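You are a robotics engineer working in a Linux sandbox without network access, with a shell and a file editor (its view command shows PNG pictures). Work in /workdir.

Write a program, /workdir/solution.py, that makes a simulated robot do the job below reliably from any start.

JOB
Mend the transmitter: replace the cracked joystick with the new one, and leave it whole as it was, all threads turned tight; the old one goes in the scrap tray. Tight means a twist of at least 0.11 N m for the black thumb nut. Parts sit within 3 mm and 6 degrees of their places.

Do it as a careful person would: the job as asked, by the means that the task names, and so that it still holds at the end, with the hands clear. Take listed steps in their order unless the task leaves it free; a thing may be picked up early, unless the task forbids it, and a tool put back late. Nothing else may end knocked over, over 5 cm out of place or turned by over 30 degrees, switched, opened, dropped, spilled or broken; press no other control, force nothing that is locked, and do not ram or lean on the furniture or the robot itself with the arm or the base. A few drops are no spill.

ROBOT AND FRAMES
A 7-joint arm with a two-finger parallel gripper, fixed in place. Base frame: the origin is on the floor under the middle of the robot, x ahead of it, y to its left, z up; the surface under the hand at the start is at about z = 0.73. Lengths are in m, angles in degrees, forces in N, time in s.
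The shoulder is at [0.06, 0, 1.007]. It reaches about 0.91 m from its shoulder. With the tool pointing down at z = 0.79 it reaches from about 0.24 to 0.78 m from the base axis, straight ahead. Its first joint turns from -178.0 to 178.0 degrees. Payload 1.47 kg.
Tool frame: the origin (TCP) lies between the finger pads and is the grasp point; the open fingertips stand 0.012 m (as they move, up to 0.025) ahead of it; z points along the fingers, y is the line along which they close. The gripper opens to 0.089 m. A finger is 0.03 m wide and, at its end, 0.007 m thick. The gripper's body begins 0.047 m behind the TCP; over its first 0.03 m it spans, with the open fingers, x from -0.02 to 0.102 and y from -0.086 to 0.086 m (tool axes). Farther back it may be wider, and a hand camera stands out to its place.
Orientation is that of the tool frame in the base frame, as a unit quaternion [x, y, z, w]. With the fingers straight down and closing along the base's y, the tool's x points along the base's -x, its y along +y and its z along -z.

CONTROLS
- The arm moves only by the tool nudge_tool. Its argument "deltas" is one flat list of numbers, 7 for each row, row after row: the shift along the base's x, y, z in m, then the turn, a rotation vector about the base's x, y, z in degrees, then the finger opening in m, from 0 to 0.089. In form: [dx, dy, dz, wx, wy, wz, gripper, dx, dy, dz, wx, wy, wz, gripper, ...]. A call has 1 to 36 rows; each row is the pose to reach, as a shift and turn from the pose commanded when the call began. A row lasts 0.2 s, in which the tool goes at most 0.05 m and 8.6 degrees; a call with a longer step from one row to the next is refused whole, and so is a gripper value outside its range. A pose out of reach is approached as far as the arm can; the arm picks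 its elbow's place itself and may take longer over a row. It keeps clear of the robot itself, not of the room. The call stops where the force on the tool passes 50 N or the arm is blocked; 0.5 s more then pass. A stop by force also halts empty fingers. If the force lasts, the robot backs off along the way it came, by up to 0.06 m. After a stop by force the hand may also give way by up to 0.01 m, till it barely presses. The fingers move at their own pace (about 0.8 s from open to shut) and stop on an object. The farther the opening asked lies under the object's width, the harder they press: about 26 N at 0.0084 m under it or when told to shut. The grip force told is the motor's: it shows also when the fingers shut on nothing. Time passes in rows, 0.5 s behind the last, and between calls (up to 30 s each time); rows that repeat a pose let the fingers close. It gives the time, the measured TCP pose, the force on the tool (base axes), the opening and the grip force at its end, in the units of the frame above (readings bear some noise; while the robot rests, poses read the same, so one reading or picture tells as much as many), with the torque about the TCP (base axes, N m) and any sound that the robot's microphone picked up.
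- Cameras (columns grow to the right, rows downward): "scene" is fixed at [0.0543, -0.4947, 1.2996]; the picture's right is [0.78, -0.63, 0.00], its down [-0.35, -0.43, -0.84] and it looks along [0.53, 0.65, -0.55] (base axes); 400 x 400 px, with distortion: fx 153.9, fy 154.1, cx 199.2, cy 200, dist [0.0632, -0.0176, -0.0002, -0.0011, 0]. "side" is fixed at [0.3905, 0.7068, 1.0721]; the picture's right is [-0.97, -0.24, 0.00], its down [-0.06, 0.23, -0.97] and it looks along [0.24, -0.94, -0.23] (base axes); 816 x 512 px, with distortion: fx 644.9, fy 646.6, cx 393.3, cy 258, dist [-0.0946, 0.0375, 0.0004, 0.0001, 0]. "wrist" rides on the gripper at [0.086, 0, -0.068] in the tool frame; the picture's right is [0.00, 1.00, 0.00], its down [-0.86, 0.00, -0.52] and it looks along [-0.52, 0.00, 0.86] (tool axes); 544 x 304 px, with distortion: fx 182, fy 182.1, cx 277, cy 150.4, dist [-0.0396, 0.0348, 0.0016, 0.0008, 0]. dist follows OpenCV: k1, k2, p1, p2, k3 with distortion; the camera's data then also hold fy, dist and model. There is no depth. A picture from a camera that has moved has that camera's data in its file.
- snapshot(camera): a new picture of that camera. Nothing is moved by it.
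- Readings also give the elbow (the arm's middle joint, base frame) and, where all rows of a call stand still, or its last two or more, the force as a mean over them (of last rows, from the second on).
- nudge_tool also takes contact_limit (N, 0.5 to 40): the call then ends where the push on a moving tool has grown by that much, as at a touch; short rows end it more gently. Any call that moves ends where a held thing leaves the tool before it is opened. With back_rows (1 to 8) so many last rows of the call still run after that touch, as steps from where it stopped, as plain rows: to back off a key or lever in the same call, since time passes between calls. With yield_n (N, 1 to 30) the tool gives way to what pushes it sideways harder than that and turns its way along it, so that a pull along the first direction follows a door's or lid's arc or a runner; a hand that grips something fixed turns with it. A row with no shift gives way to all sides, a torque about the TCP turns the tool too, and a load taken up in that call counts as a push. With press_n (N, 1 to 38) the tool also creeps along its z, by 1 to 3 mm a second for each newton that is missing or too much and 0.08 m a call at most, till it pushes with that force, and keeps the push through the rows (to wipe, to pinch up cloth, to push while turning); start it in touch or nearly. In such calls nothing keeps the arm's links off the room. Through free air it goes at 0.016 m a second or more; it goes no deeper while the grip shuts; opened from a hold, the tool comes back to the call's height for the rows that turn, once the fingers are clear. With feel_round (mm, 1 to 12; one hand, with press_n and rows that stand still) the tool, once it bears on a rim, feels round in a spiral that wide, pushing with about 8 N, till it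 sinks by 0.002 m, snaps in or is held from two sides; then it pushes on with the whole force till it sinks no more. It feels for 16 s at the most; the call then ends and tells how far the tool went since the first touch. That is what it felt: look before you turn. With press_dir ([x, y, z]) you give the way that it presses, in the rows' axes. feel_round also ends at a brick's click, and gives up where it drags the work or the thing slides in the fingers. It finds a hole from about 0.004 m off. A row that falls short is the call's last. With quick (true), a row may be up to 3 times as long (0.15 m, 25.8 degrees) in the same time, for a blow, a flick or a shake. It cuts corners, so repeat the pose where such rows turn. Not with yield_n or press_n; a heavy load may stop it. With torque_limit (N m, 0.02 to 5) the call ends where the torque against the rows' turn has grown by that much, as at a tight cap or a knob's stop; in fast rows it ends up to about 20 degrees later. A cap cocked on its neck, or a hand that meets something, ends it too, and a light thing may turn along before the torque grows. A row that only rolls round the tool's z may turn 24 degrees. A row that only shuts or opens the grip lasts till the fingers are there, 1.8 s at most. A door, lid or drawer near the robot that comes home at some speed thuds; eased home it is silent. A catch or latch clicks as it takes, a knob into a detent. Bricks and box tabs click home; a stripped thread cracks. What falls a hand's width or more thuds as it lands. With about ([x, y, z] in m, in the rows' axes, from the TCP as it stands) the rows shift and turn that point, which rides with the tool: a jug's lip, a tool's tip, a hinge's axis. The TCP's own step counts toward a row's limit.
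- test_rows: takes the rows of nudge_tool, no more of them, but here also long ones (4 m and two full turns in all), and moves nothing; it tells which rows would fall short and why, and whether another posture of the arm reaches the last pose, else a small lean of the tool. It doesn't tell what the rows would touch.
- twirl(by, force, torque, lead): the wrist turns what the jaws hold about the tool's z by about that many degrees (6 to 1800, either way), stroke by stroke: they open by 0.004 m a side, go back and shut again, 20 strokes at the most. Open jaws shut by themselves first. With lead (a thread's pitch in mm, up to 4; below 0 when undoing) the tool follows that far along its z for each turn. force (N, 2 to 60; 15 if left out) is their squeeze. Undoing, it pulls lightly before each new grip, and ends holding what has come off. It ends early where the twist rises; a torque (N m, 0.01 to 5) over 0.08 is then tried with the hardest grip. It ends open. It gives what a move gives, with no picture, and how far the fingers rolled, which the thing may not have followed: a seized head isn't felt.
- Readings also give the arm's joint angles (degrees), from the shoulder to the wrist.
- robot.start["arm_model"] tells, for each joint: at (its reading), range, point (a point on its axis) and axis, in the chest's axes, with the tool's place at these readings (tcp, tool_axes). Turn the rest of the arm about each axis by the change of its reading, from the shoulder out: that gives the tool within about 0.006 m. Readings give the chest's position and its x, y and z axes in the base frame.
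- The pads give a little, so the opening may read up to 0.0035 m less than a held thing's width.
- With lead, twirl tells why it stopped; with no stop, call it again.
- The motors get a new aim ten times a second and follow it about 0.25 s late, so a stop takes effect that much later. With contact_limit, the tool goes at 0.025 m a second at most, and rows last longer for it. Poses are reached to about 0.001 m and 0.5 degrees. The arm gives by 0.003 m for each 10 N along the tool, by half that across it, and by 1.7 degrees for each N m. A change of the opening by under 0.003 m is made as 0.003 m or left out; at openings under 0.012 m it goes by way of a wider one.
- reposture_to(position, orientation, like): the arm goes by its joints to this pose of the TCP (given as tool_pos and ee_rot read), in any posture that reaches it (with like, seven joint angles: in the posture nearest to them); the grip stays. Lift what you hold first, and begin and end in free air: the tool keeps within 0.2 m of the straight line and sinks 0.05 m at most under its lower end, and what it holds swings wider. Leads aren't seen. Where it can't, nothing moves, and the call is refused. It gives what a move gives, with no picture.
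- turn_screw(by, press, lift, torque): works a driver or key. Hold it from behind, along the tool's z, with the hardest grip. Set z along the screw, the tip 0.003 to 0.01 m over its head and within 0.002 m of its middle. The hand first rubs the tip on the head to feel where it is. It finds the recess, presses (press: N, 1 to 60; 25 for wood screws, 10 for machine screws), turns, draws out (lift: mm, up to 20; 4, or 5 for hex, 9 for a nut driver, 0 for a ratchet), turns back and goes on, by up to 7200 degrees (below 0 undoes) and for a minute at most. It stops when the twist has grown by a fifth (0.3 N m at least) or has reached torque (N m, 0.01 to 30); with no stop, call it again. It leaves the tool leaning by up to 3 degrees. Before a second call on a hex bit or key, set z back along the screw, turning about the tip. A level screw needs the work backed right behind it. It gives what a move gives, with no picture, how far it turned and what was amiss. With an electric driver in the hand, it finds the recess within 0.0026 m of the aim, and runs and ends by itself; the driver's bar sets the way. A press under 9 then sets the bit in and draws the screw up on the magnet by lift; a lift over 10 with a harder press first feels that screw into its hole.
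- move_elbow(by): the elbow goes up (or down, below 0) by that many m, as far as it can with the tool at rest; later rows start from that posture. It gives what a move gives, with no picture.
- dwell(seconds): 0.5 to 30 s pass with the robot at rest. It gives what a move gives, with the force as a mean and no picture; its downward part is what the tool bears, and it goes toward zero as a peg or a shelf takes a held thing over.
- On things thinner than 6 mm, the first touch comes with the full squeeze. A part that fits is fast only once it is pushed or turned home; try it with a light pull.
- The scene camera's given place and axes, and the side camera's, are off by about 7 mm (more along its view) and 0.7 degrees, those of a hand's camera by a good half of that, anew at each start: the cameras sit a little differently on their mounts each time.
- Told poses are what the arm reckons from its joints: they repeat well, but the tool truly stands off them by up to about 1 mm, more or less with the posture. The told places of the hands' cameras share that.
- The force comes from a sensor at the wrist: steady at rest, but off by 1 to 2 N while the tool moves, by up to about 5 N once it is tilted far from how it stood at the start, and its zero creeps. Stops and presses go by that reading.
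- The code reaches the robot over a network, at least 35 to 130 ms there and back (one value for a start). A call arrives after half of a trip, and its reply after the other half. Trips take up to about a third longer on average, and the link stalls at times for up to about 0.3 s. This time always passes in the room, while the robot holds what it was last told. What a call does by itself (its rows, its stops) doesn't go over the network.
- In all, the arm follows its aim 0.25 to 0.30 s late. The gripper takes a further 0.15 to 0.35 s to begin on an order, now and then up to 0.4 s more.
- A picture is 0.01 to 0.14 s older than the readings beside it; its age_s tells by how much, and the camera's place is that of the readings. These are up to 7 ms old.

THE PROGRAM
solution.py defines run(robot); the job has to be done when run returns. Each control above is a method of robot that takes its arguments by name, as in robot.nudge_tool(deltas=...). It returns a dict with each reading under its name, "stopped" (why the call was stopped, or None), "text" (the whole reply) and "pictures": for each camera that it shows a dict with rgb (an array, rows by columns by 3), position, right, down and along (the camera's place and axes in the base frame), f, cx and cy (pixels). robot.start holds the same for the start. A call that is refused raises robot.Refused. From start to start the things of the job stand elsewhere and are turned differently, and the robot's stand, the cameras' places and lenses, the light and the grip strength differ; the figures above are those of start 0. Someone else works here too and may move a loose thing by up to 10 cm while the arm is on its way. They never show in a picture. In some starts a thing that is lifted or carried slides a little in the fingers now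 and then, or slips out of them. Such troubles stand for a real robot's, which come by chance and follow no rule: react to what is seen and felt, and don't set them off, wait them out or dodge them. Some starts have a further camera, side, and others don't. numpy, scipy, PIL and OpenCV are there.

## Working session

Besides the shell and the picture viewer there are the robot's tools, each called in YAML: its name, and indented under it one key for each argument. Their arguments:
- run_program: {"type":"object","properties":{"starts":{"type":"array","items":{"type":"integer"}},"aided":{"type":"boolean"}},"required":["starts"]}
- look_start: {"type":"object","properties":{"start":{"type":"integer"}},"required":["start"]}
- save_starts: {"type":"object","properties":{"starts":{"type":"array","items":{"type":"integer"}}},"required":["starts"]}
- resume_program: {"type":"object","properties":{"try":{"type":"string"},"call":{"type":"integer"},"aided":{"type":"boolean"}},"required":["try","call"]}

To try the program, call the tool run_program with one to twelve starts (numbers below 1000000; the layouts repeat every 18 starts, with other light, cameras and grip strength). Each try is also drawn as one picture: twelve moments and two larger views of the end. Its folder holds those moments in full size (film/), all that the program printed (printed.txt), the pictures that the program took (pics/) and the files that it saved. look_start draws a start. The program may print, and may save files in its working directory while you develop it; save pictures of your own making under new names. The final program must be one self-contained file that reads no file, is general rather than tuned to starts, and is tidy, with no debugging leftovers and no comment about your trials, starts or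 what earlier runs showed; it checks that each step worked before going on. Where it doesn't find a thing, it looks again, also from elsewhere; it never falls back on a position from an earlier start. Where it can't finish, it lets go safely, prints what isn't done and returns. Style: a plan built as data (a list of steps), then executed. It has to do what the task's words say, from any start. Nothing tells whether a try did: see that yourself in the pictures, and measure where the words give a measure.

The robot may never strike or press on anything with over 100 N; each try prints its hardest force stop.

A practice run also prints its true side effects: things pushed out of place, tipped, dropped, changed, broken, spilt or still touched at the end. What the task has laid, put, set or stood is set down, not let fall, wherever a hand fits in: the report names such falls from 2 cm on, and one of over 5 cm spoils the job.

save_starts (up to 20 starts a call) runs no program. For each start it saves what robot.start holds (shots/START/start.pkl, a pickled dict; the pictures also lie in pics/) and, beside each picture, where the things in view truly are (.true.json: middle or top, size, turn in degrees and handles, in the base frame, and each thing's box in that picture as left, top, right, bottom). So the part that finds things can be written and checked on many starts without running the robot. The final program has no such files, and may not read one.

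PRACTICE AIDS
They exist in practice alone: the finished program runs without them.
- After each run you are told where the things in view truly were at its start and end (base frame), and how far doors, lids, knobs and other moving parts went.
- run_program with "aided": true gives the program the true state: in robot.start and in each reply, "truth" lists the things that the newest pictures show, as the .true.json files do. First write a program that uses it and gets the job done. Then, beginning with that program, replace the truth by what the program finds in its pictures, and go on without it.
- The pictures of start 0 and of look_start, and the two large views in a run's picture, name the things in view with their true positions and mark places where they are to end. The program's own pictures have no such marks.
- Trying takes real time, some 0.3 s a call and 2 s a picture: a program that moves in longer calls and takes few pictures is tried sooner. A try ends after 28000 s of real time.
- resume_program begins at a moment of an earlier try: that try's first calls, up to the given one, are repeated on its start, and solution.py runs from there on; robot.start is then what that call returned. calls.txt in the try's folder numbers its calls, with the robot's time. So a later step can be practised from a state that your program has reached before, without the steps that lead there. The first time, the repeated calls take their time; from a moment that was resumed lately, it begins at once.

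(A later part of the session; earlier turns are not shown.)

View /workdir/a.png

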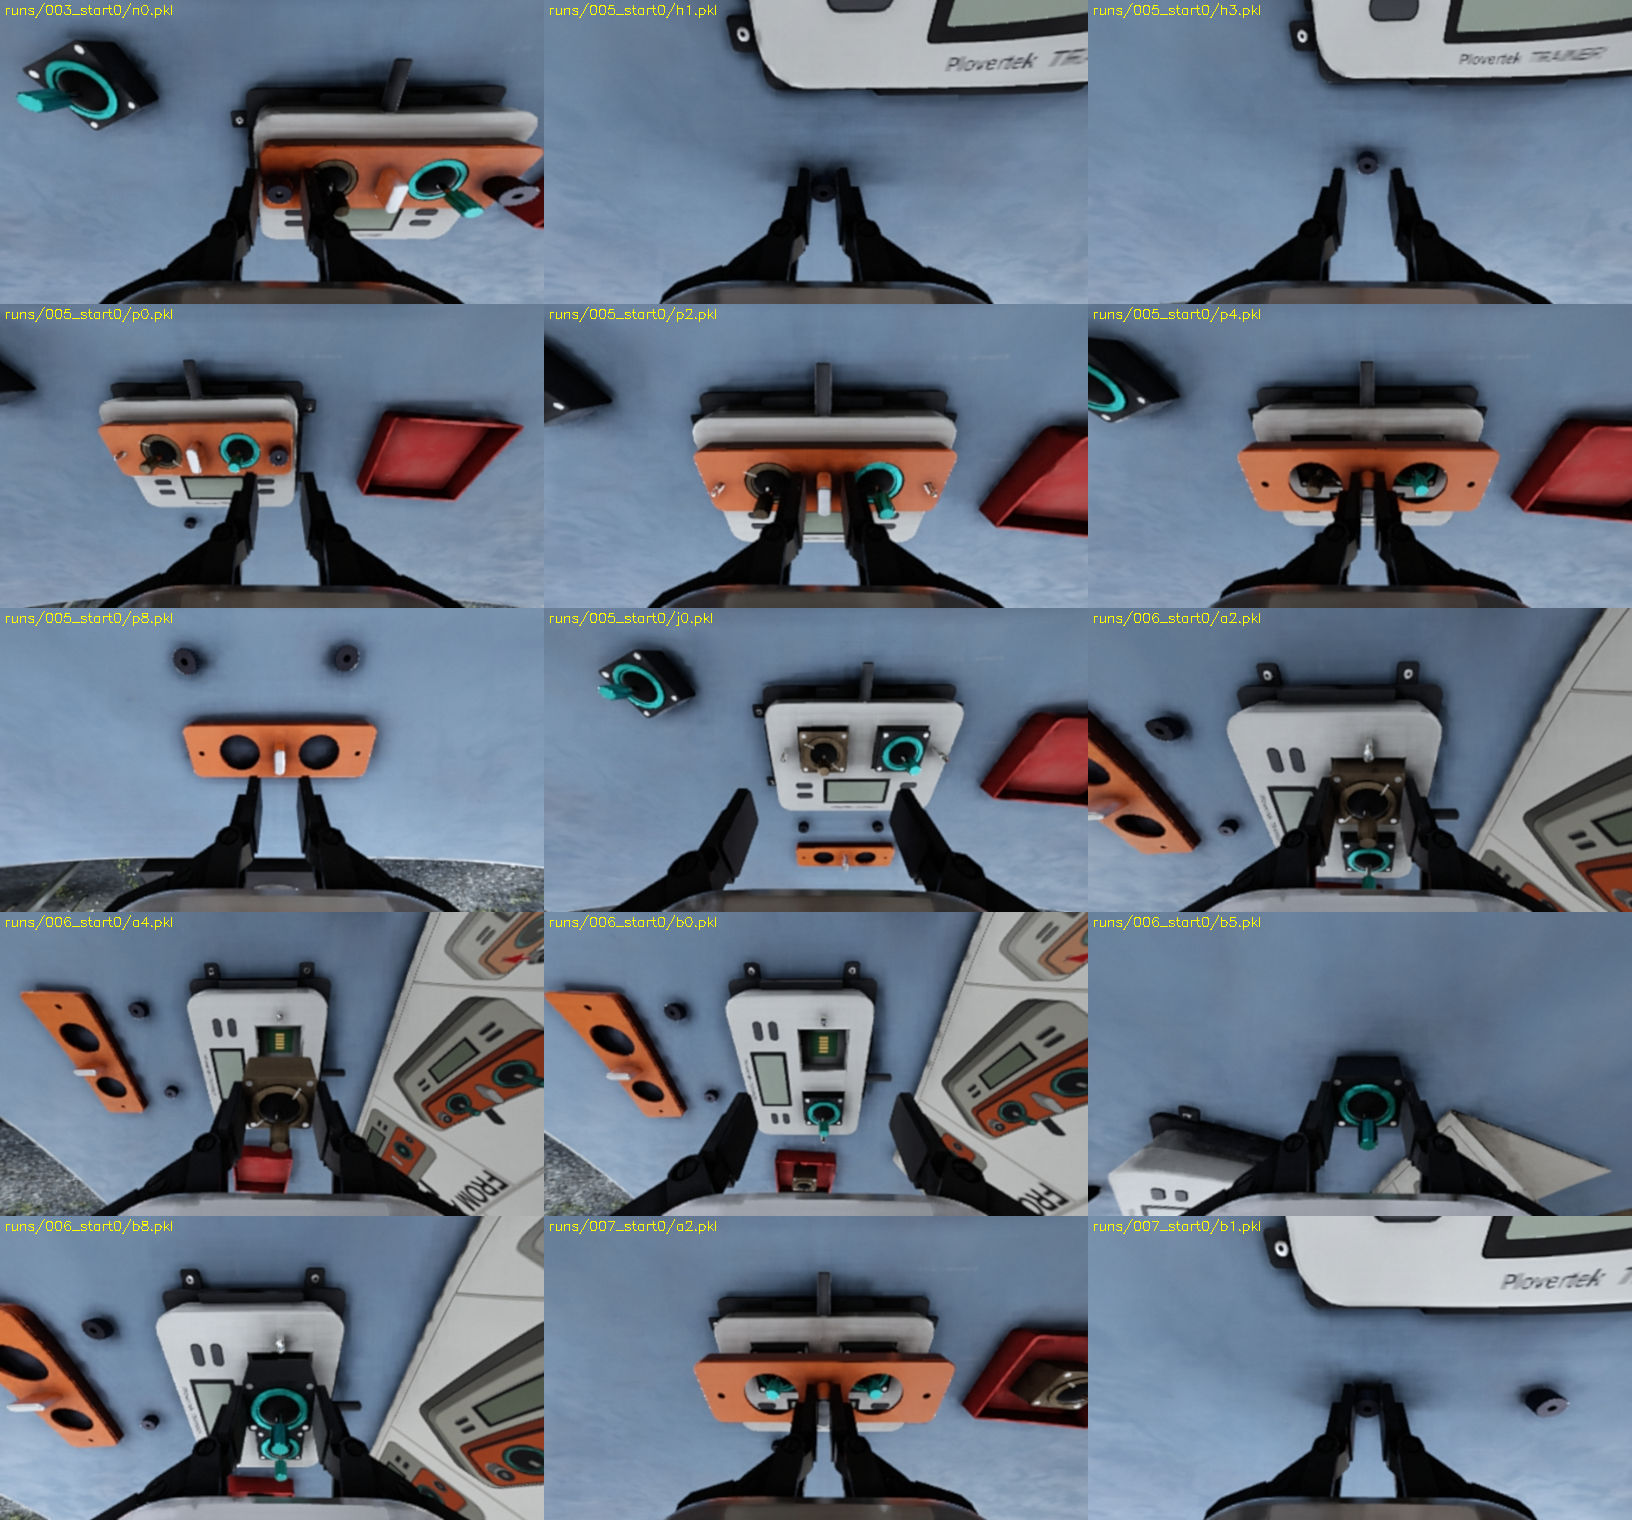

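```bash
cd /workdir && python - <<'E'
import pickle,numpy as np
T=pickle.load(open('runs/011_start0/T.pkl','rb'))
for k,v in T.items(): print(v)
d=pickle.load(open('runs/011_start0/c0.pkl','rb'))
print({k:v for k,v in d['pic'].items() if k!='rgb'}, d['pos'],d['rot'])
for s in range(12):
    T=pickle.load(open(f'runs/011_start{s}/T.pkl','rb'))
    print(s,[ (k,T[k].get('centre'),T[k]['yaw']) for k in T if k in('new joystick','orange face plate') or 'transm' in k])
E
cut -c1-260 runs/011_start5/printed.txt | head -20
```

```text
{'name': 'new joystick', 'centre': [0.68, 0.195, 0.758], 'size': [0.046, 0.046, 0.056], 'yaw': 114.0, 'tilt': 0, 'foot_top_z': [0.73, 0.786]}
{'name': 'joystick', 'centre': [0.622, -0.048, 0.782], 'size': [0.046, 0.046, 0.056], 'yaw': -90.0, 'tilt': 0, 'foot_top_z': [0.754, 0.81]}
{'name': 'orange face plate', 'centre': [0.622, -0.01, 0.785], 'size': [0.176, 0.057, 0.031], 'yaw': -90.0, 'tilt': 0, 'foot_top_z': [0.77, 0.801]}
{'name': 'black thumb nut', 'centre': [0.622, -0.085, 0.789], 'size': [0.018, 0.018, 0.013], 'yaw': -90.0, 'tilt': 0, 'foot_top_z': [0.783, 0.796]}
{'name': 'cracked joystick', 'centre': [0.622, 0.028, 0.782], 'size': [0.046, 0.046, 0.056], 'yaw': -90.0, 'tilt': 0, 'foot_top_z': [0.754, 0.81]}
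{'name': 'scrap tray inside', 'top': [0.585, -0.265, 0.733], 'size': [0.122, 0.102], 'yaw': -95.0}
{'name': 'scrap tray', 'centre': [0.585, -0.265, 0.742], 'size': [0.13, 0.11, 0.024], 'yaw': -95.0, 'tilt': 0, 'foot_top_z': [0.73, 0.754]}
{'name': 'grey transmitter', 'centre': [0.616, -0.01, 0.765], 'size': [0.186, 0.168, 0.058], 'yaw': -90.0, 'tilt': 0, 'foot_top_z': [0.736, 0.794]}
{'position': array([ 0.5814, -0.0107,  0.9776]), 'right': array([ 0.0032, -1.    ,  0.0021]), 'down': array([-0.9945, -0.003 ,  0.1041]), 'along': array([-0.1041, -0.0024, -0.9946]), 'f': 182.0, 'cx': 277.0, 'cy': 150.4, 'fy': 182.1, 'dist': array([-0.0396,  0.0348,  0.0016,  0.0008,  0.    ]), 'model': 'radial', 'age_s': 0.028} [0.5321, -0.0106, 0.8798] [0.976, 0.001, 0.218, 0.001]
0 [('new joystick', [0.68, 0.195, 0.758], 114.0), ('orange face plate', [0.622, -0.01, 0.785], -90.0), ('grey transmitter', [0.616, -0.01, 0.765], -90.0)]
1 [('new joystick', [0.596, -0.192, 0.758], 15.0), ('orange face plate', [0.468, -0.482, 0.785], -135.0), ('grey transmitter', [0.464, -0.478, 0.765], -135.0)]
2 [('new joystick', [0.765, -0.304, 0.758], -97.0), ('orange face plate', [0.609, -0.412, 0.785], -135.0), ('grey transmitter', [0.605, -0.407, 0.765], -135.0)]
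3 [('new joystick', [0.711, -0.179, 0.758], -110.0), ('orange face plate', [0.574, -0.376, 0.785], -135.0), ('grey transmitter', [0.57, -0.372, 0.765], -135.0)]
4 [('new joystick', [0.636, 0.402, 0.758], -155.0), ('orange face plate', [0.622, 0.09, 0.785], -90.0), ('grey transmitter', [0.616, 0.09, 0.765], -90.0)]
5 [('new joystick', [0.515, 0.096, 0.758], 169.0), ('orange face plate', [0.622, -0.06, 0.785], -90.0), ('grey transmitter', [0.616, -0.06, 0.765], -90.0)]
6 [('new joystick', [0.675, -0.3, 0.758], -116.0), ('orange face plate', [0.468, -0.482, 0.785], -135.0), ('grey transmitter', [0.464, -0.478, 0.765], -135.0)]
7 [('new joystick', [0.54, 0.266, 0.758], -17.0), ('orange face plate', [0.622, 0.09, 0.785], -90.0), ('grey transmitter', [0.616, 0.09, 0.765], -90.0)]
8 [('new joystick', [0.678, -0.358, 0.758], -99.0), ('orange face plate', [0.539, -0.482, 0.785], -135.0), ('grey transmitter', [0.535, -0.478, 0.765], -135.0)]
9 [('new joystick', [0.513, -0.289, 0.758], 171.0), ('orange face plate', [0.468, -0.482, 0.785], -135.0), ('grey transmitter', [0.464, -0.478, 0.765], -135.0)]
10 [('new joystick', [0.53, 0.114, 0.758], 134.0), ('orange face plate', [0.622, -0.06, 0.785], -90.0), ('grey transmitter', [0.616, -0.06, 0.765], -90.0)]
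11 [('new joystick', [0.499, -0.217, 0.758], -120.0), ('orange face plate', [0.503, -0.518, 0.785], -135.0), ('grey transmitter', [0.499, -0.513, 0.765], -135.0)]
1 rp t 2.6 p [0.4133, -0.1879, 1.0498] yaw -28.0 F [0.0, 0.5, 0.3] T [-0.05, 0.02, -0.03] gap 0.0887 0.1 j [13.0, -46.4, -33.7, 146.1, -39.7, 48.4, 29.7]  
2 mv t 5.0 p [0.4441, 0.1096, 1.05] yaw 15.7 F [-0.3, 0.4, -0.3] T [-0.04, -0.05, -0.01] gap 0.0887 0.0 j [42.4, -41.8, -22.9, 147.9, -26.6, 42.2, 20.1]  
3 mv t 7.1 p [0.5318, -0.0615, 0.8807] yaw -0.2 F [-0.1, 0.6, 0.1] T [-0.08, 0.0, -0.02] gap 0.0887 0.2 j [53.4, -6.2, -62.7, 146.4, -5.4, 11.9, -5.2]  
4 mv t 10.2 p [0.6024, -0.0793, 0.8694] yaw 90.2 F [0.0, -0.1, -0.2] T [0.02, 0.01, 0.0] gap 0.0887 0.0 j [121.4, -35.8, -120.1, 104.8, -35.8, 60.6, -74.9]  
5 mv t 12.0 p [0.6218, -0.0599, 0.8449] yaw 135.2 F [-0.5, -0.1, -0.2] T [0.02, -0.06, 0.02] gap 0.0887 0.1 j [123.5, -45.8, -116.5, 100.5, -45.6, 63.8, -112.9]  
6 mv t 15.1 p [0.6223, -0.0598, 0.8457] yaw 44.7 F [0.3, -0.1, -0.1] T [0.02, 0.05, 0.0] gap 0.0887 0.0 j [132.4, -36.4, -130.5, 101.7, -32.4, 57.2, -30.0]  
7 mv t 16.9 p [0.5917, -0.0599, 0.8593] yaw -0.1 F [0.1, -0.2, -0.1] T [0.03, 0.01, 0.0] gap 0.0887 0.1 j [133.4, -26.1, -135.2, 109.8, -23.1, 53.2, 9.4]  
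8 mv t 20.0 p [0.6027, -0.0403, 0.8704] yaw -89.8 F [-0.4, 0.2, 0.3] T [-0.02, -0.05, 0.01] gap 0.0887 0.1 j [143.2, -24.1, -143.6, 107.3, -17.2, 54.1, 97.3]  
9 mv t 21.8 p [0.6217, -0.0594, 0.8446] yaw -135.0 F [0.1, 0.2, 0.0] T [-0.02, 0.02, 0.01] gap 0.0887 0.0 j [144.5, -30.1, -146.1, 102.9, -20.3, 53.0, 142.1]  
10 mv t 26.1 p [0.5718, -0.0601, 0.9001] yaw 0.1 F [-0.1, -0.2, 0.0] T [0.03, 0.0, 0.0] gap 0.0887 0.1 j [114.6, -26.9, -114.0, 111.7, -28.6, 59.9, 13.3]  
11 mv t 27.6 p [0.446, 0.0811, 0.8803] yaw 11.9 F [-0.1, 0.2, 0.0] T [-0.03, -0.02, 0.0] gap 0.0887 0.1 j [58.1, -25.5, -51.3, 155.6, -42.8, 26.4, 30.7]  
12 mv t 29.5 p [0.491, 0.0903, 0.8197] yaw 11.8 F [-0.2, 0.4, -0.1] T [-0.06, -0.02, -0.03] gap 0.0887 0.1 j [72.7, 4.3, -57.3, 151.0, 20.9, 6.9, -16.2]  
13 mv t 31.0 p [0.4465, 0.0819, 0.8805] yaw 11.9 F [0.5, 0.2, -0.3] T [-0.03, 0.06, 0.0] gap 0.0887 0.1 j [55.1, -23.9, -47.9, 155.8, -40.2, 25.3, 29.2]  
14 mv t 33.8 p [0.5042, -0.3285, 0.8792] yaw -36.2 F [0.0, 0.5, 0.0] T [-0.05, -0.01, -0.01] gap 0.0887 0.0 j [86.2, -21.4, -121.7, 123.9, -35.9, 28.8, 25.0]  
```

```bash
mkdir -p /workdir/v && cd /workdir && cat > v/base.py <<'E'
import pickle,math,numpy as np,cv2
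from scipy.spatial.transform import Rotation as Rot
from scipy.optimize import least_squares
def load(f): return pickle.load(open(f,'rb'))
class View:
    def __init__(s,pic):
        s.img=pic['rgb'].astype(np.float32)
        s.R=Rot.from_matrix(np.array([pic['right'],pic['down'],pic['along']]).T).as_matrix(); s.p=np.array(pic['position'],float)
        s.f=np.array([pic['f'],pic.get('fy',pic['f'])]); s.c=np.array([pic['cx'],pic['cy']]); s.d=np.array(pic['dist'])
    def pose(s,m):
        return s.R@Rot.from_rotvec(m[3:6]).as_matrix(), s.p+s.R@m[:3]
    def proj(s,P,m=np.zeros(6)):
        R,p=s.pose(m); q=(P-p)@R
        x,y=q[...,0]/q[...,2],q[...,1]/q[...,2]; r2=x*x+y*y; k1,k2,p1,p2,k3=s.d
        g=1+r2*(k1+r2*(k2+r2*k3))
        f=s.f*(1+m[6]) if len(m)>6 else s.f
        c=s.c+m[7:9] if len(m)>7 else s.c
        return np.stack([x*g+2*p1*x*y+p2*(r2+2*x*x),y*g+p1*(r2+2*y*y)+2*p2*x*y],-1)*f+c
    def ortho(s,c,yaw,z,ur,vr,res,m=np.zeros(6)):
        u=np.array([math.cos(yaw),math.sin(yaw),0]);v=np.array([-u[1],u[0],0])
        U,V=np.meshgrid(np.arange(ur[0],ur[1]+1e-9,res),np.arange(vr[1],vr[0]-1e-9,-res))
        P=np.array([c[0],c[1],z])+U[...,None]*u+V[...,None]*v
        q=s.proj(P,m).astype(np.float32)
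        return cv2.remap(s.img,q[...,0],q[...,1],cv2.INTER_CUBIC)
def grid(im,ur,vr,res,step=0.01):
    im=np.clip(im,0,255).astype(np.uint8)[...,::-1].copy()
    for u in np.arange(math.ceil(ur[0]/step),ur[1]/step)*step:
        x=int(round((u-ur[0])/res)); cv2.line(im,(x,0),(x,8),(0,255,255),1); cv2.putText(im,'%d'%round(u*1000),(x-10,22),0,0.35,(0,255,255))
        for v in np.arange(math.ceil(vr[0]/step),vr[1]/step)*step: cv2.circle(im,(x,int(round((vr[1]-v)/res))),1,(0,255,255),-1)
    for v in np.arange(math.ceil(vr[0]/step),vr[1]/step)*step:
        y=int(round((vr[1]-v)/res)); cv2.putText(im,'%d'%round(v*1000),(2,y+4),0,0.35,(0,255,255))
    return im
E
cat > v/o1.py <<'E'
from base import *
ur,vr,res=(-.11,.11),(-.11,.06),0.0003
ims=[]
for f,z in (('011_start0/c0',.770),('011_start0/c0',.783),('005_start0/j0',.770),('006_start0/b0',.770)):
    v=View(load(f'../runs/{f}.pkl')['pic'])
    ims.append(grid(v.ortho([.622,-.01],-math.pi/2,z,ur,vr,res),ur,vr,res))
cv2.imwrite('../a.png',np.vstack([np.hstack(ims[:2]),np.hstack(ims[2:])]))
E
cd v && python o1.py
```

```text
(no output)
```

View /workdir/a.png

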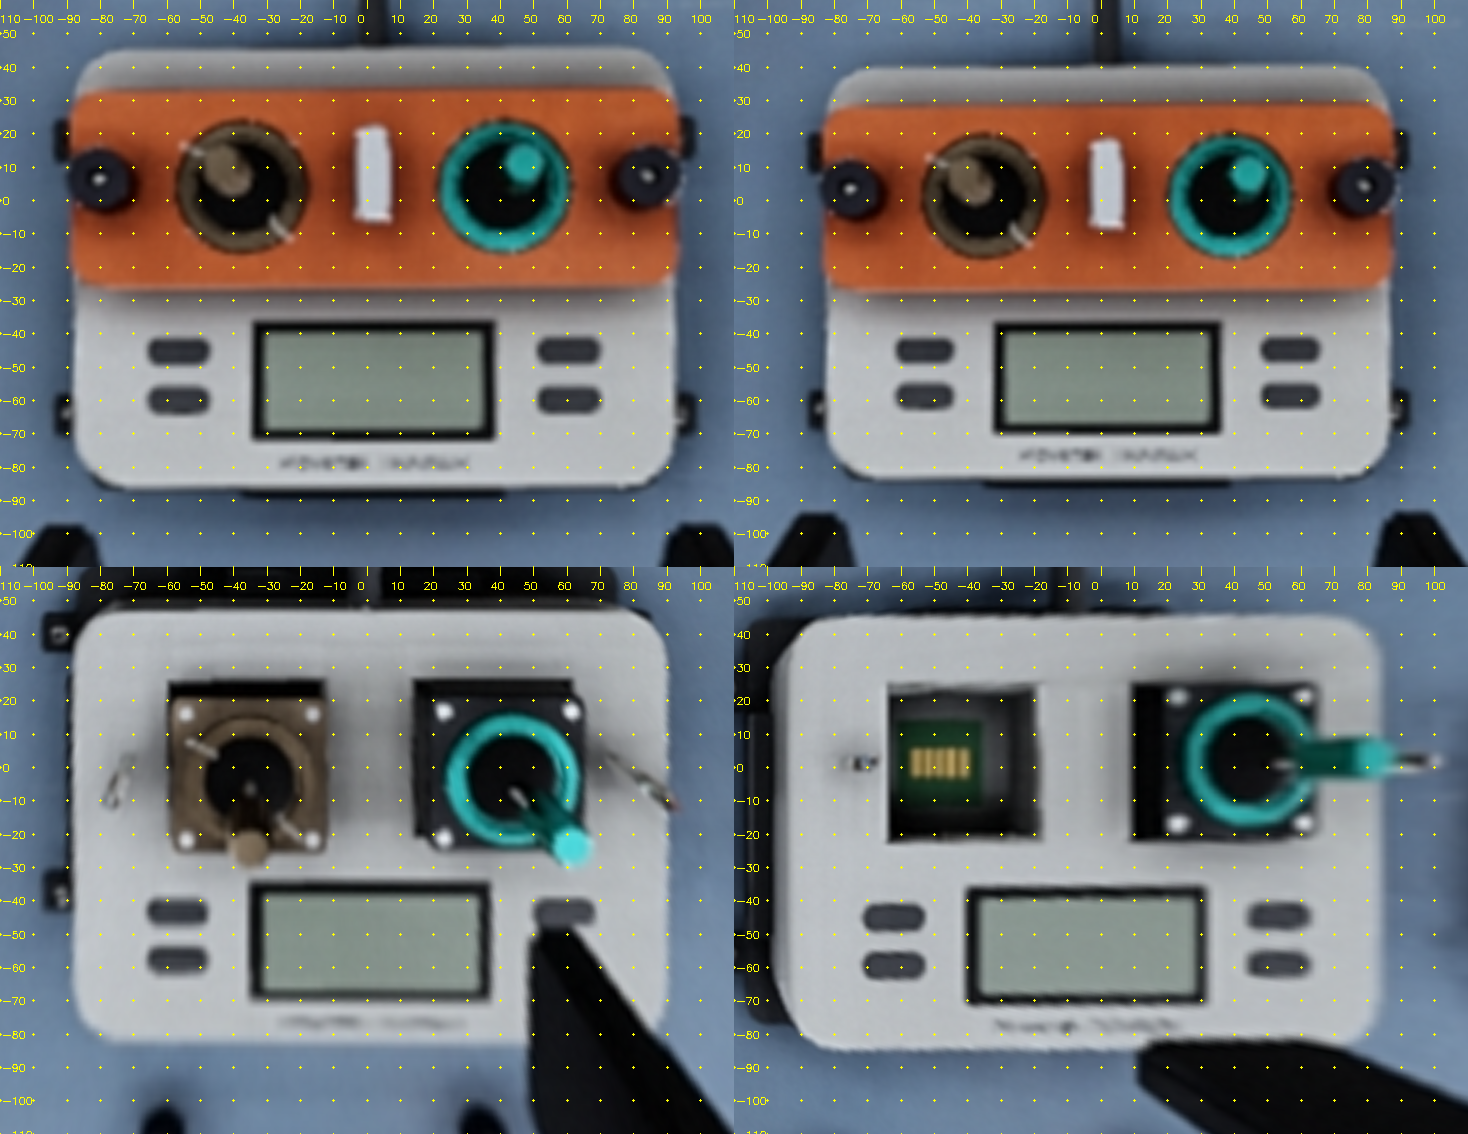

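```bash
cd /workdir/v && cat > eng.py <<'E'
from base import *
GREY=np.array([1,1,1])/3; ORANGE=np.array([1.,0,-1]); TEAL=np.array([-1.,1,0])
def topo(hw,hh,r,step=0.003):
    """sample topology: (su,sv,nu,nv): point = (su*(hw-r)+r*nu, sv*(hh-r)+r*nv)"""
    out=[]
    for k in range(4):
        a=k*math.pi/2; n=np.array([round(math.cos(a)),round(math.sin(a))]); t=np.array([-n[1],n[0]])
        L=(hh if k%2==0 else hw)-r
        m=int(2*L/step)
        for i in range(m):
            out.append([*(n+t*((i+.5)/m*2-1)),*n])
        m=int(r*math.pi/2/step+.5)
        for i in range(m):
            b=a+(i+.5)/m*math.pi/2
            out.append([*(n+t),math.cos(b),math.sin(b)])
    return np.array(out,float)
def shape(tp,cu,cv,hw,hh,r,z):
    P=np.stack([cu+tp[:,0]*(hw-r)+r*tp[:,2],cv+tp[:,1]*(hh-r)+r*tp[:,3],np.full(len(tp),z)],1)
    return P,np.c_[tp[:,2:4],np.zeros(len(tp))]
def measure(view,m,P,N,W,rule,reach,up=np.array([0,0,1.])):
    R,p=view.pose(m)
    facing=np.einsum('ij,ij->i',N,p-P)/np.linalg.norm(p-P,axis=1)
    q=view.proj(P,m); t=view.proj(P+np.cross(up,N)*1e-4,m)-q; t/=np.linalg.norm(t,axis=1)[:,None]
    n=np.c_[-t[:,1],t[:,0]]; n*=np.sign(np.einsum('ij,ij->i',n,view.proj(P+N*1e-4,m)-q))[:,None]
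    s=np.arange(-reach-2,reach+2.01,.5)
    X=(q[:,None,None]+s[None,:,None,None]*n[:,None,None]+np.array([-1,0,1.])[None,None,:,None]*t[:,None,None]).astype(np.float32)
    prof=cv2.remap(view.img,X[...,0].reshape(len(P),-1),X[...,1].reshape(len(P),-1),cv2.INTER_CUBIC).reshape(len(P),len(s),3,3).mean(2)
    f=np.einsum('ijk,ik->ij',prof,W)
    g=(f[:,:-3]+f[:,1:-2]*0.5-f[:,2:-1]*0.5-f[:,3:]); sg=s[:-3]+.75
    k=np.argmax((g*np.exp(-.5*(sg/reach)**2))[:,2:-2],1)+2; i=np.arange(len(P))
    for _ in range(2): k=np.clip(k+np.argmax(np.stack([g[i,k-1],g[i,k],g[i,k+1]],1),1)-1,1,len(sg)-2)
    a,b,c=g[i,k-1],g[i,k],g[i,k+1]
    off=sg[k]+.5*np.clip(.5*(a-c)/np.minimum(a-2*b+c,-1e-6),-1,1)
    h,w=view.img.shape[:2]
    seen=(rule*facing>=0)&(q[:,0]>4)&(q[:,0]<w-5)&(q[:,1]>4)&(q[:,1]<h-5)&((P-p)@R[:,2]>0.02)
    ok=seen&(b>12)&(b>=a)&(b>=c)
    return q+off[:,None]*n,n,ok,seen,b
E
cat > glob.py <<'E'
import sys; sys.path.remove(sys.path[0]); import glob as _g; sys.path.insert(0,'.')
E
rm glob.py
cat > fitdims.py <<'E'
from eng import *
import scipy.sparse as sp,sys
D=dict(sv=-.055,sw=.036,sh=.0175,sz=.0005,iw=.032,ih=.0145,iz=.0005,bu=.058,b1=-.046,b2=-.060,bw=.009,bh=.004,bz=.001,
 ow=.089,ov=-.020,oh=.065,orr=.016,oz=0,pw=.088,ph=.0285,pr=.008,pz=.013,hu=.038,hr=.0185,hz=.013,ri=.0135,rz=.012)
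def prims(d):
    L=[(0,(0,d['sv'],d['sw'],d['sh'],0,d['sz']),-GREY,0),(0,(0,d['sv'],d['iw'],d['ih'],0,d['iz']),GREY,0)]
    L+=[(0,(su*d['bu'],v,d['bw'],d['bh'],d['bh'],d['bz']),-GREY,0) for su in(-1,1) for v in(d['b1'],d['b2'])]
    L+=[(0,(0,d['ov'],d['ow'],d['oh'],d['orr'],d['oz']),GREY,-1)]
    L+=[(1,(0,0,d['pw'],d['ph'],d['pr'],d['pz']),ORANGE,-1)]
    L+=[(1,(su*d['hu'],0,d['hr'],d['hr'],d['hr'],d['hz']),-ORANGE,0) for su in(-1,1)]
    L+=[(2,(.038,0,d['ri'],d['ri'],d['ri'],d['rz']),-TEAL,0)]
    return L
TP=[topo(*p[1][2:5]) for p in prims(D)]
def model(d):
    out=[shape(tp,*p[1]) for tp,p in zip(TP,prims(d))]
    return np.vstack([o[0] for o in out]),np.vstack([o[1] for o in out])
PID=np.concatenate([[i]*len(t) for i,t in enumerate(TP)]); PR=prims(D)
OBJ=np.array([PR[i][0] for i in PID]); W=np.array([PR[i][2] for i in PID]); RULE=np.array([PR[i][3] for i in PID])
def place(P,N,x):
    # x: body(x,y,yaw), plate delta, ring delta
    P=P.copy(); N=N.copy()
    a=x[5]; k=OBJ==1
    P[k,0],P[k,1]=P[k,0]-a*P[k,1]+x[3],P[k,1]+a*P[k,0]+x[4]
    k=OBJ==2; P[k,0]+=x[6]; P[k,1]+=x[7]
    R=Rot.from_rotvec([0,0,x[2]]).as_matrix()
    return P@R.T+[x[0],x[1],.770],N@R.T
S=range(12); names=['c0','c1','c2','c3','c4','c5','c6']
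V={s:[View(load(f'../runs/011_start{s}/{n}.pkl')['pic']) for n in names] for s in S}
X={};X0={}
for s in S:
    t=load(f'../runs/011_start{s}/T.pkl')['orange face plate']
    X0[s]=np.r_[t['centre'][:2],math.radians(t['yaw']),np.zeros(5),np.zeros(9),np.zeros(6*7)]; X[s]=X0[s].copy()
SIG=np.r_[.01,.01,.1,.0003,.0003,.003,.0003,.0003,[.004]*3,[.007]*3,float(sys.argv[1]),float(sys.argv[2]),float(sys.argv[2]),([.0003]*3+[.0007]*3)*7]
def mount(x,j): m=x[8:17].copy(); m[:6]+=x[17+6*j:23+6*j]; return m
def meas(s,reach,d):
    P,N=place(*model(d),X[s]); out=[]
    for j,v in enumerate(V[s]):
        q,n,ok,seen,b=measure(v,mount(X[s],j),P,N,W,RULE,reach)
        ok&=~((PID==6)&(np.abs(model(d)[0][:,1])<.045)&(np.abs(model(d)[0][:,0])>.07))
        out.append((q[ok],n[ok],ok))
    return out
def res(s,x,M,PN):
    P,N=place(*PN,x)
    return np.concatenate([np.einsum('ij,ij->i',n,v.proj(P[ok],mount(x,j))-q) for j,(v,(q,n,ok)) in enumerate(zip(V[s],M))])
keys=list(D)
for it,(reach,sc,fd) in enumerate([(9,3,0),(7,2,0),(5,1,0),(3,.7,1),(2,.5,1),(2,.4,1),(2,.3,1),(2,.3,1)]):
    MM={s:meas(s,reach,D) for s in S}
    for inner in range(3):
        PN=model(D); nd=len(keys); A=np.eye(nd)/.002**2; b=np.zeros(nd); keep={}
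        PNs=[model({**D,k:D[k]+1e-5}) for k in keys] if fd else []
        for s in S:
            x=X[s]; r=res(s,x,MM[s],PN); w=1/(1+(r/sc)**2)/(.5 if fd else 2)**2
            J=np.stack([(res(s,x+np.eye(len(x))[i]*SIG[i]*1e-3,MM[s],PN)-r)/1e-3 for i in range(len(x))],1)
            H=J.T@(J*w[:,None])+np.eye(len(x)); g=J.T@(r*w)+(x-X0[s])/SIG
            if fd:
                Jd=np.stack([(res(s,x,MM[s],q)-r)/1e-5 for q in PNs],1); B=J.T@(Jd*w[:,None])
                A+=Jd.T@(Jd*w[:,None])-B.T@np.linalg.solve(H,B); b+=Jd.T@(r*w)-B.T@np.linalg.solve(H,g)
            else: B=np.zeros((len(x),nd))
            keep[s]=(H,g,B,r)
        dd=-np.linalg.solve(A,b)
        for k,e in zip(keys,dd): D[k]+=e
        for s in S:
            H,g,B,r=keep[s]; X[s]=X[s]-np.linalg.solve(H,g+B@dd)*SIG
    print(it,[round(float(np.median(np.abs(keep[s][3]))),2) for s in S])
print({k:round(v*1000,2) for k,v in D.items()})
np.set_printoptions(precision=2,suppress=True,linewidth=200)
for s in S:
    d=X[s]-X0[s]; print(s,'pose',d[:2]*1e3,round(math.degrees(d[2]),2),'pl',d[3:5]*1e3,round(math.degrees(d[5]),2),'ring',d[6:8]*1e3,'mount',d[8:11]*1e3,np.degrees(d[11:14]),'f%',round(d[14]*100,2),d[15:17],'view sd',d[17:].reshape(7,6)[:,:3].std(0)*1e3)
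pickle.dump((D,X),open('dims.pkl','wb'))
ims=[]
for j,v in enumerate(V[0][:6]):
    im=cv2.resize(v.img.astype(np.uint8)[...,::-1],None,fx=2.5,fy=2.5,interpolation=cv2.INTER_CUBIC)
    P,N=place(*model(D),X[0]); q,n,ok=MM[0][j]; pq=v.proj(P[ok],mount(X[0],j)); r=np.einsum('ij,ij->i',n,pq-q)
    for a,e in zip(pq,r): cv2.circle(im,tuple(np.round((a+.5)*2.5-.5).astype(int)),1,(0,255,0) if abs(e)<.5 else (0,0,255),-1)
    ims.append(im[:560,400:1000])
cv2.imwrite('../a.png',np.vstack([np.hstack(ims[:3]),np.hstack(ims[3:])]))
E
time python fitdims.py 1e-5 1e-3
```

```text
0 [0.77, 0.81, 0.79, 0.82, 0.8, 0.8, 0.84, 0.79, 0.77, 0.85, 0.79, 0.89]
1 [0.73, 0.73, 0.73, 0.74, 0.75, 0.73, 0.75, 0.74, 0.74, 0.78, 0.73, 0.75]
2 [0.67, 0.7, 0.7, 0.69, 0.72, 0.7, 0.71, 0.68, 0.7, 0.76, 0.71, 0.7]
3 [0.15, 0.15, 0.16, 0.14, 0.15, 0.14, 0.14, 0.15, 0.14, 0.15, 0.15, 0.21]
4 [0.15, 0.15, 0.16, 0.14, 0.15, 0.14, 0.14, 0.14, 0.14, 0.15, 0.15, 0.2]
5 [0.15, 0.15, 0.16, 0.14, 0.15, 0.14, 0.14, 0.14, 0.14, 0.14, 0.15, 0.2]
6 [0.15, 0.14, 0.16, 0.14, 0.14, 0.14, 0.14, 0.14, 0.14, 0.14, 0.15, 0.19]
7 [0.14, 0.15, 0.16, 0.14, 0.14, 0.14, 0.14, 0.14, 0.14, 0.15, 0.15, 0.19]
{'sv': np.float64(-56.81), 'sw': np.float64(37.61), 'sh': np.float64(18.68), 'sz': np.float64(-0.05), 'iw': np.float64(33.17), 'ih': np.float64(14.7), 'iz': np.float64(0.62), 'bu': np.float64(59.85), 'b1': np.float64(-47.82), 'b2': np.float64(-62.79), 'bw': np.float64(9.81), 'bh': np.float64(4.35), 'bz': np.float64(0.11), 'ow': np.float64(92.65), 'ov': np.float64(-21.92), 'oh': np.float64(67.7), 'orr': np.float64(16.73), 'oz': np.float64(-1.15), 'pw': np.float64(87.92), 'ph': np.float64(28.43), 'pr': np.float64(8.81), 'pz': np.float64(12.07), 'hu': np.float64(37.94), 'hr': np.float64(19.2), 'hz': np.float64(12.93), 'ri': np.float64(13.03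), 'rz': np.float64(12.19)}
0 pose [-0.25  0.06] 0.07 pl [0.04 0.01] -0.0 ring [-0.02 -0.09] mount [-0.52  2.72 -4.6 ] [-0.16 -0.4   0.01] f% 0.0 [-0. -0.] view sd [0.1  0.12 0.13]
1 pose [1.05 0.51] 0.06 pl [-0.01  0.05] -0.01 ring [-0.09  0.03] mount [ 1.96 -0.18 -2.83] [ 0.03  0.36 -0.05] f% 0.0 [-0. -0.] view sd [0.23 0.23 0.17]
2 pose [ 0.2  -0.08] -0.18 pl [-0.01  0.07] 0.02 ring [-0.12 -0.01] mount [-4.65  1.5  -2.87] [-0.06  0.07  0.1 ] f% 0.0 [-0. -0.] view sd [0.14 0.15 0.11]
3 pose [ 0.42 -0.34] -0.07 pl [-0.03 -0.01] 0.01 ring [-0.06 -0.09] mount [-2.78 -2.96 -1.06] [-0.01 -0.22  0.05] f% 0.0 [-0. -0.] view sd [0.09 0.22 0.2 ]
4 pose [0.17 0.17] 0.27 pl [-0.    0.01] -0.02 ring [-0.12 -0.02] mount [-0.66  4.69  0.43] [-0.03 -0.03  0.31] f% 0.0 [-0. -0.] view sd [0.11 0.11 0.15]
5 pose [0.67 0.75] 0.06 pl [0.04 0.  ] -0.03 ring [-0.04 -0.07] mount [ 3.22 -3.49 -1.01] [-0.52  0.08  0.18] f% 0.0 [-0. -0.] view sd [0.13 0.11 0.18]
6 pose [-0.1  -0.29] -0.08 pl [-0.    0.02] 0.02 ring [-0.1  -0.01] mount [-2.57  4.36  2.01] [-0.33  0.18 -0.27] f% 0.0 [-0. -0.] view sd [0.11 0.09 0.17]
7 pose [-0.06  0.41] 0.03 pl [0.02 0.01] -0.02 ring [-0.01  0.01] mount [-0.97 -2.43  0.66] [-0.24  0.45  0.19] f% 0.0 [-0. -0.] view sd [0.08 0.1  0.14]
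8 pose [-0.52 -0.34] -0.12 pl [0.02 0.04] -0.0 ring [-0.1   0.01] mount [ 1.37  1.18 -1.29] [-0.07  0.11  0.09] f% -0.0 [-0. -0.] view sd [0.08 0.23 0.22]
9 pose [-0.26 -0.15] -0.07 pl [-0.06  0.06] -0.0 ring [-0.13  0.09] mount [ 1.77 -3.53 -3.78] [0.06 0.15 0.04] f% 0.0 [-0.  0.] view sd [0.25 0.28 0.28]
10 pose [0.07 0.02] -0.05 pl [-0.01  0.01] -0.02 ring [-0.1 -0. ] mount [ 2.51 -1.32 -5.79] [-0.03  0.23 -0.17] f% 0.0 [-0. -0.] view sd [0.05 0.18 0.2 ]
11 pose [0.09 0.12] 0.16 pl [-0.05 -0.03] 0.02 ring [-0.09 -0.07] mount [4.42 1.79 1.12] [-0.19  0.38  0.22] f% 0.0 [-0. -0.] view sd [0.11 0.12 0.18]
real	0m12.430s
user	0m22.482s
sys	0m0.183s
```

View /workdir/a.png

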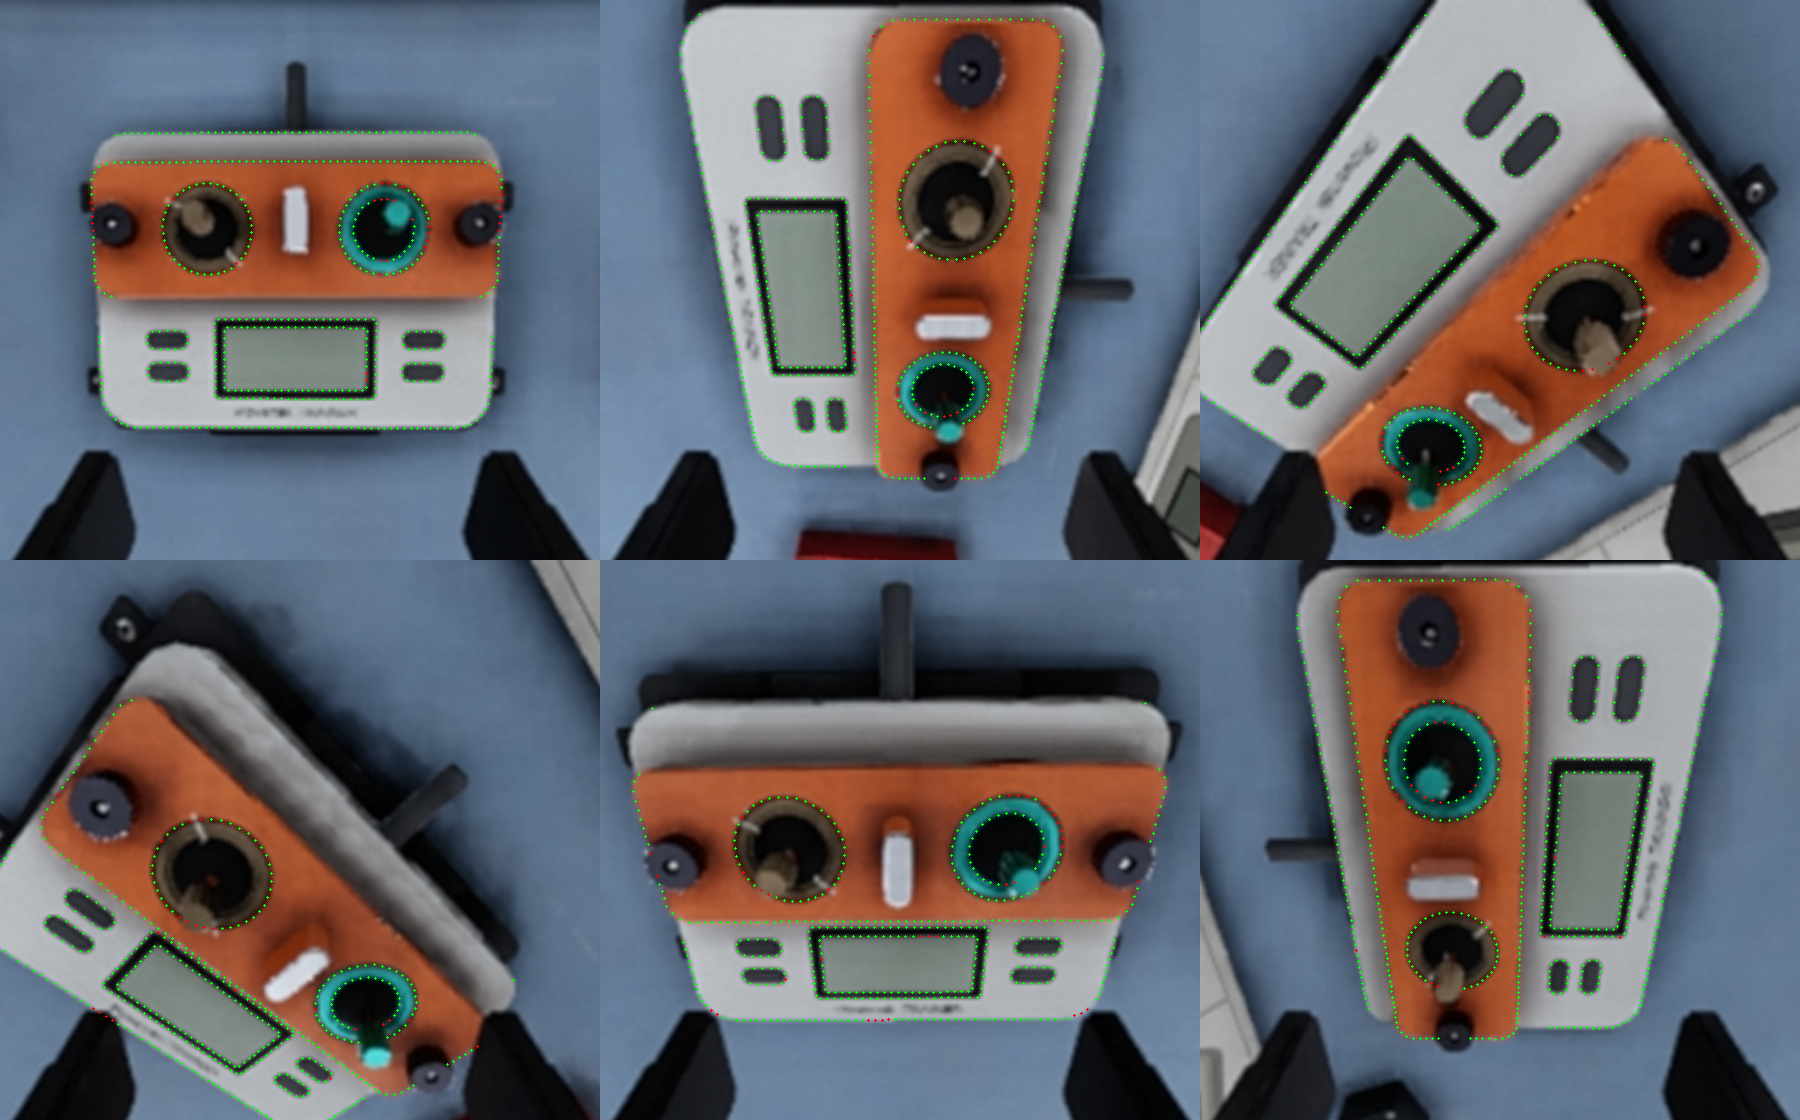

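```bash
cd /workdir/v && cat > o2.py <<'E'
from eng import *
D,X=load('dims.pkl')
ur,vr,res=(-.04,.04),(-.04,.04),0.00025
ims=[]
for s in (0,2,5,6,11):
    t=load(f'../runs/011_start{s}/T.pkl')['new joystick']
    v=View(load(f'../runs/011_start{s}/j1.pkl')['pic'])
    ims.append(grid(v.ortho(t['centre'],math.radians(t['yaw']),.756,ur,vr,res,X[s][8:14]),ur,vr,res))
r1=np.hstack(ims); ims=[]
for f,box in (('005_start0/h1',(250,155)),('005_start0/h3',(250,135)),('007_start0/b1',(250,155)),('007_start0/b2',(250,155)),('005_start0/h0',(250,155)),
   ('005_start0/p8',(155,25)),('005_start0/p8',(315,25)),('007_start0/b0',(250,135)),('007_start0/b3',(250,155)),('005_start0/h4',(250,100))):
    im=load(f'../runs/{f}.pkl')['pic']['rgb'][box[1]:box[1]+60,box[0]:box[0]+60,::-1]
    im=(255*(im/255.)**.6).astype(np.uint8)
    ims.append(cv2.resize(im,(321,321),interpolation=cv2.INTER_CUBIC))
cv2.imwrite('../a.png',np.vstack([r1,np.hstack(ims[:5]),np.hstack(ims[5:])]))
E
python o2.py
```

```text
(no output)
```

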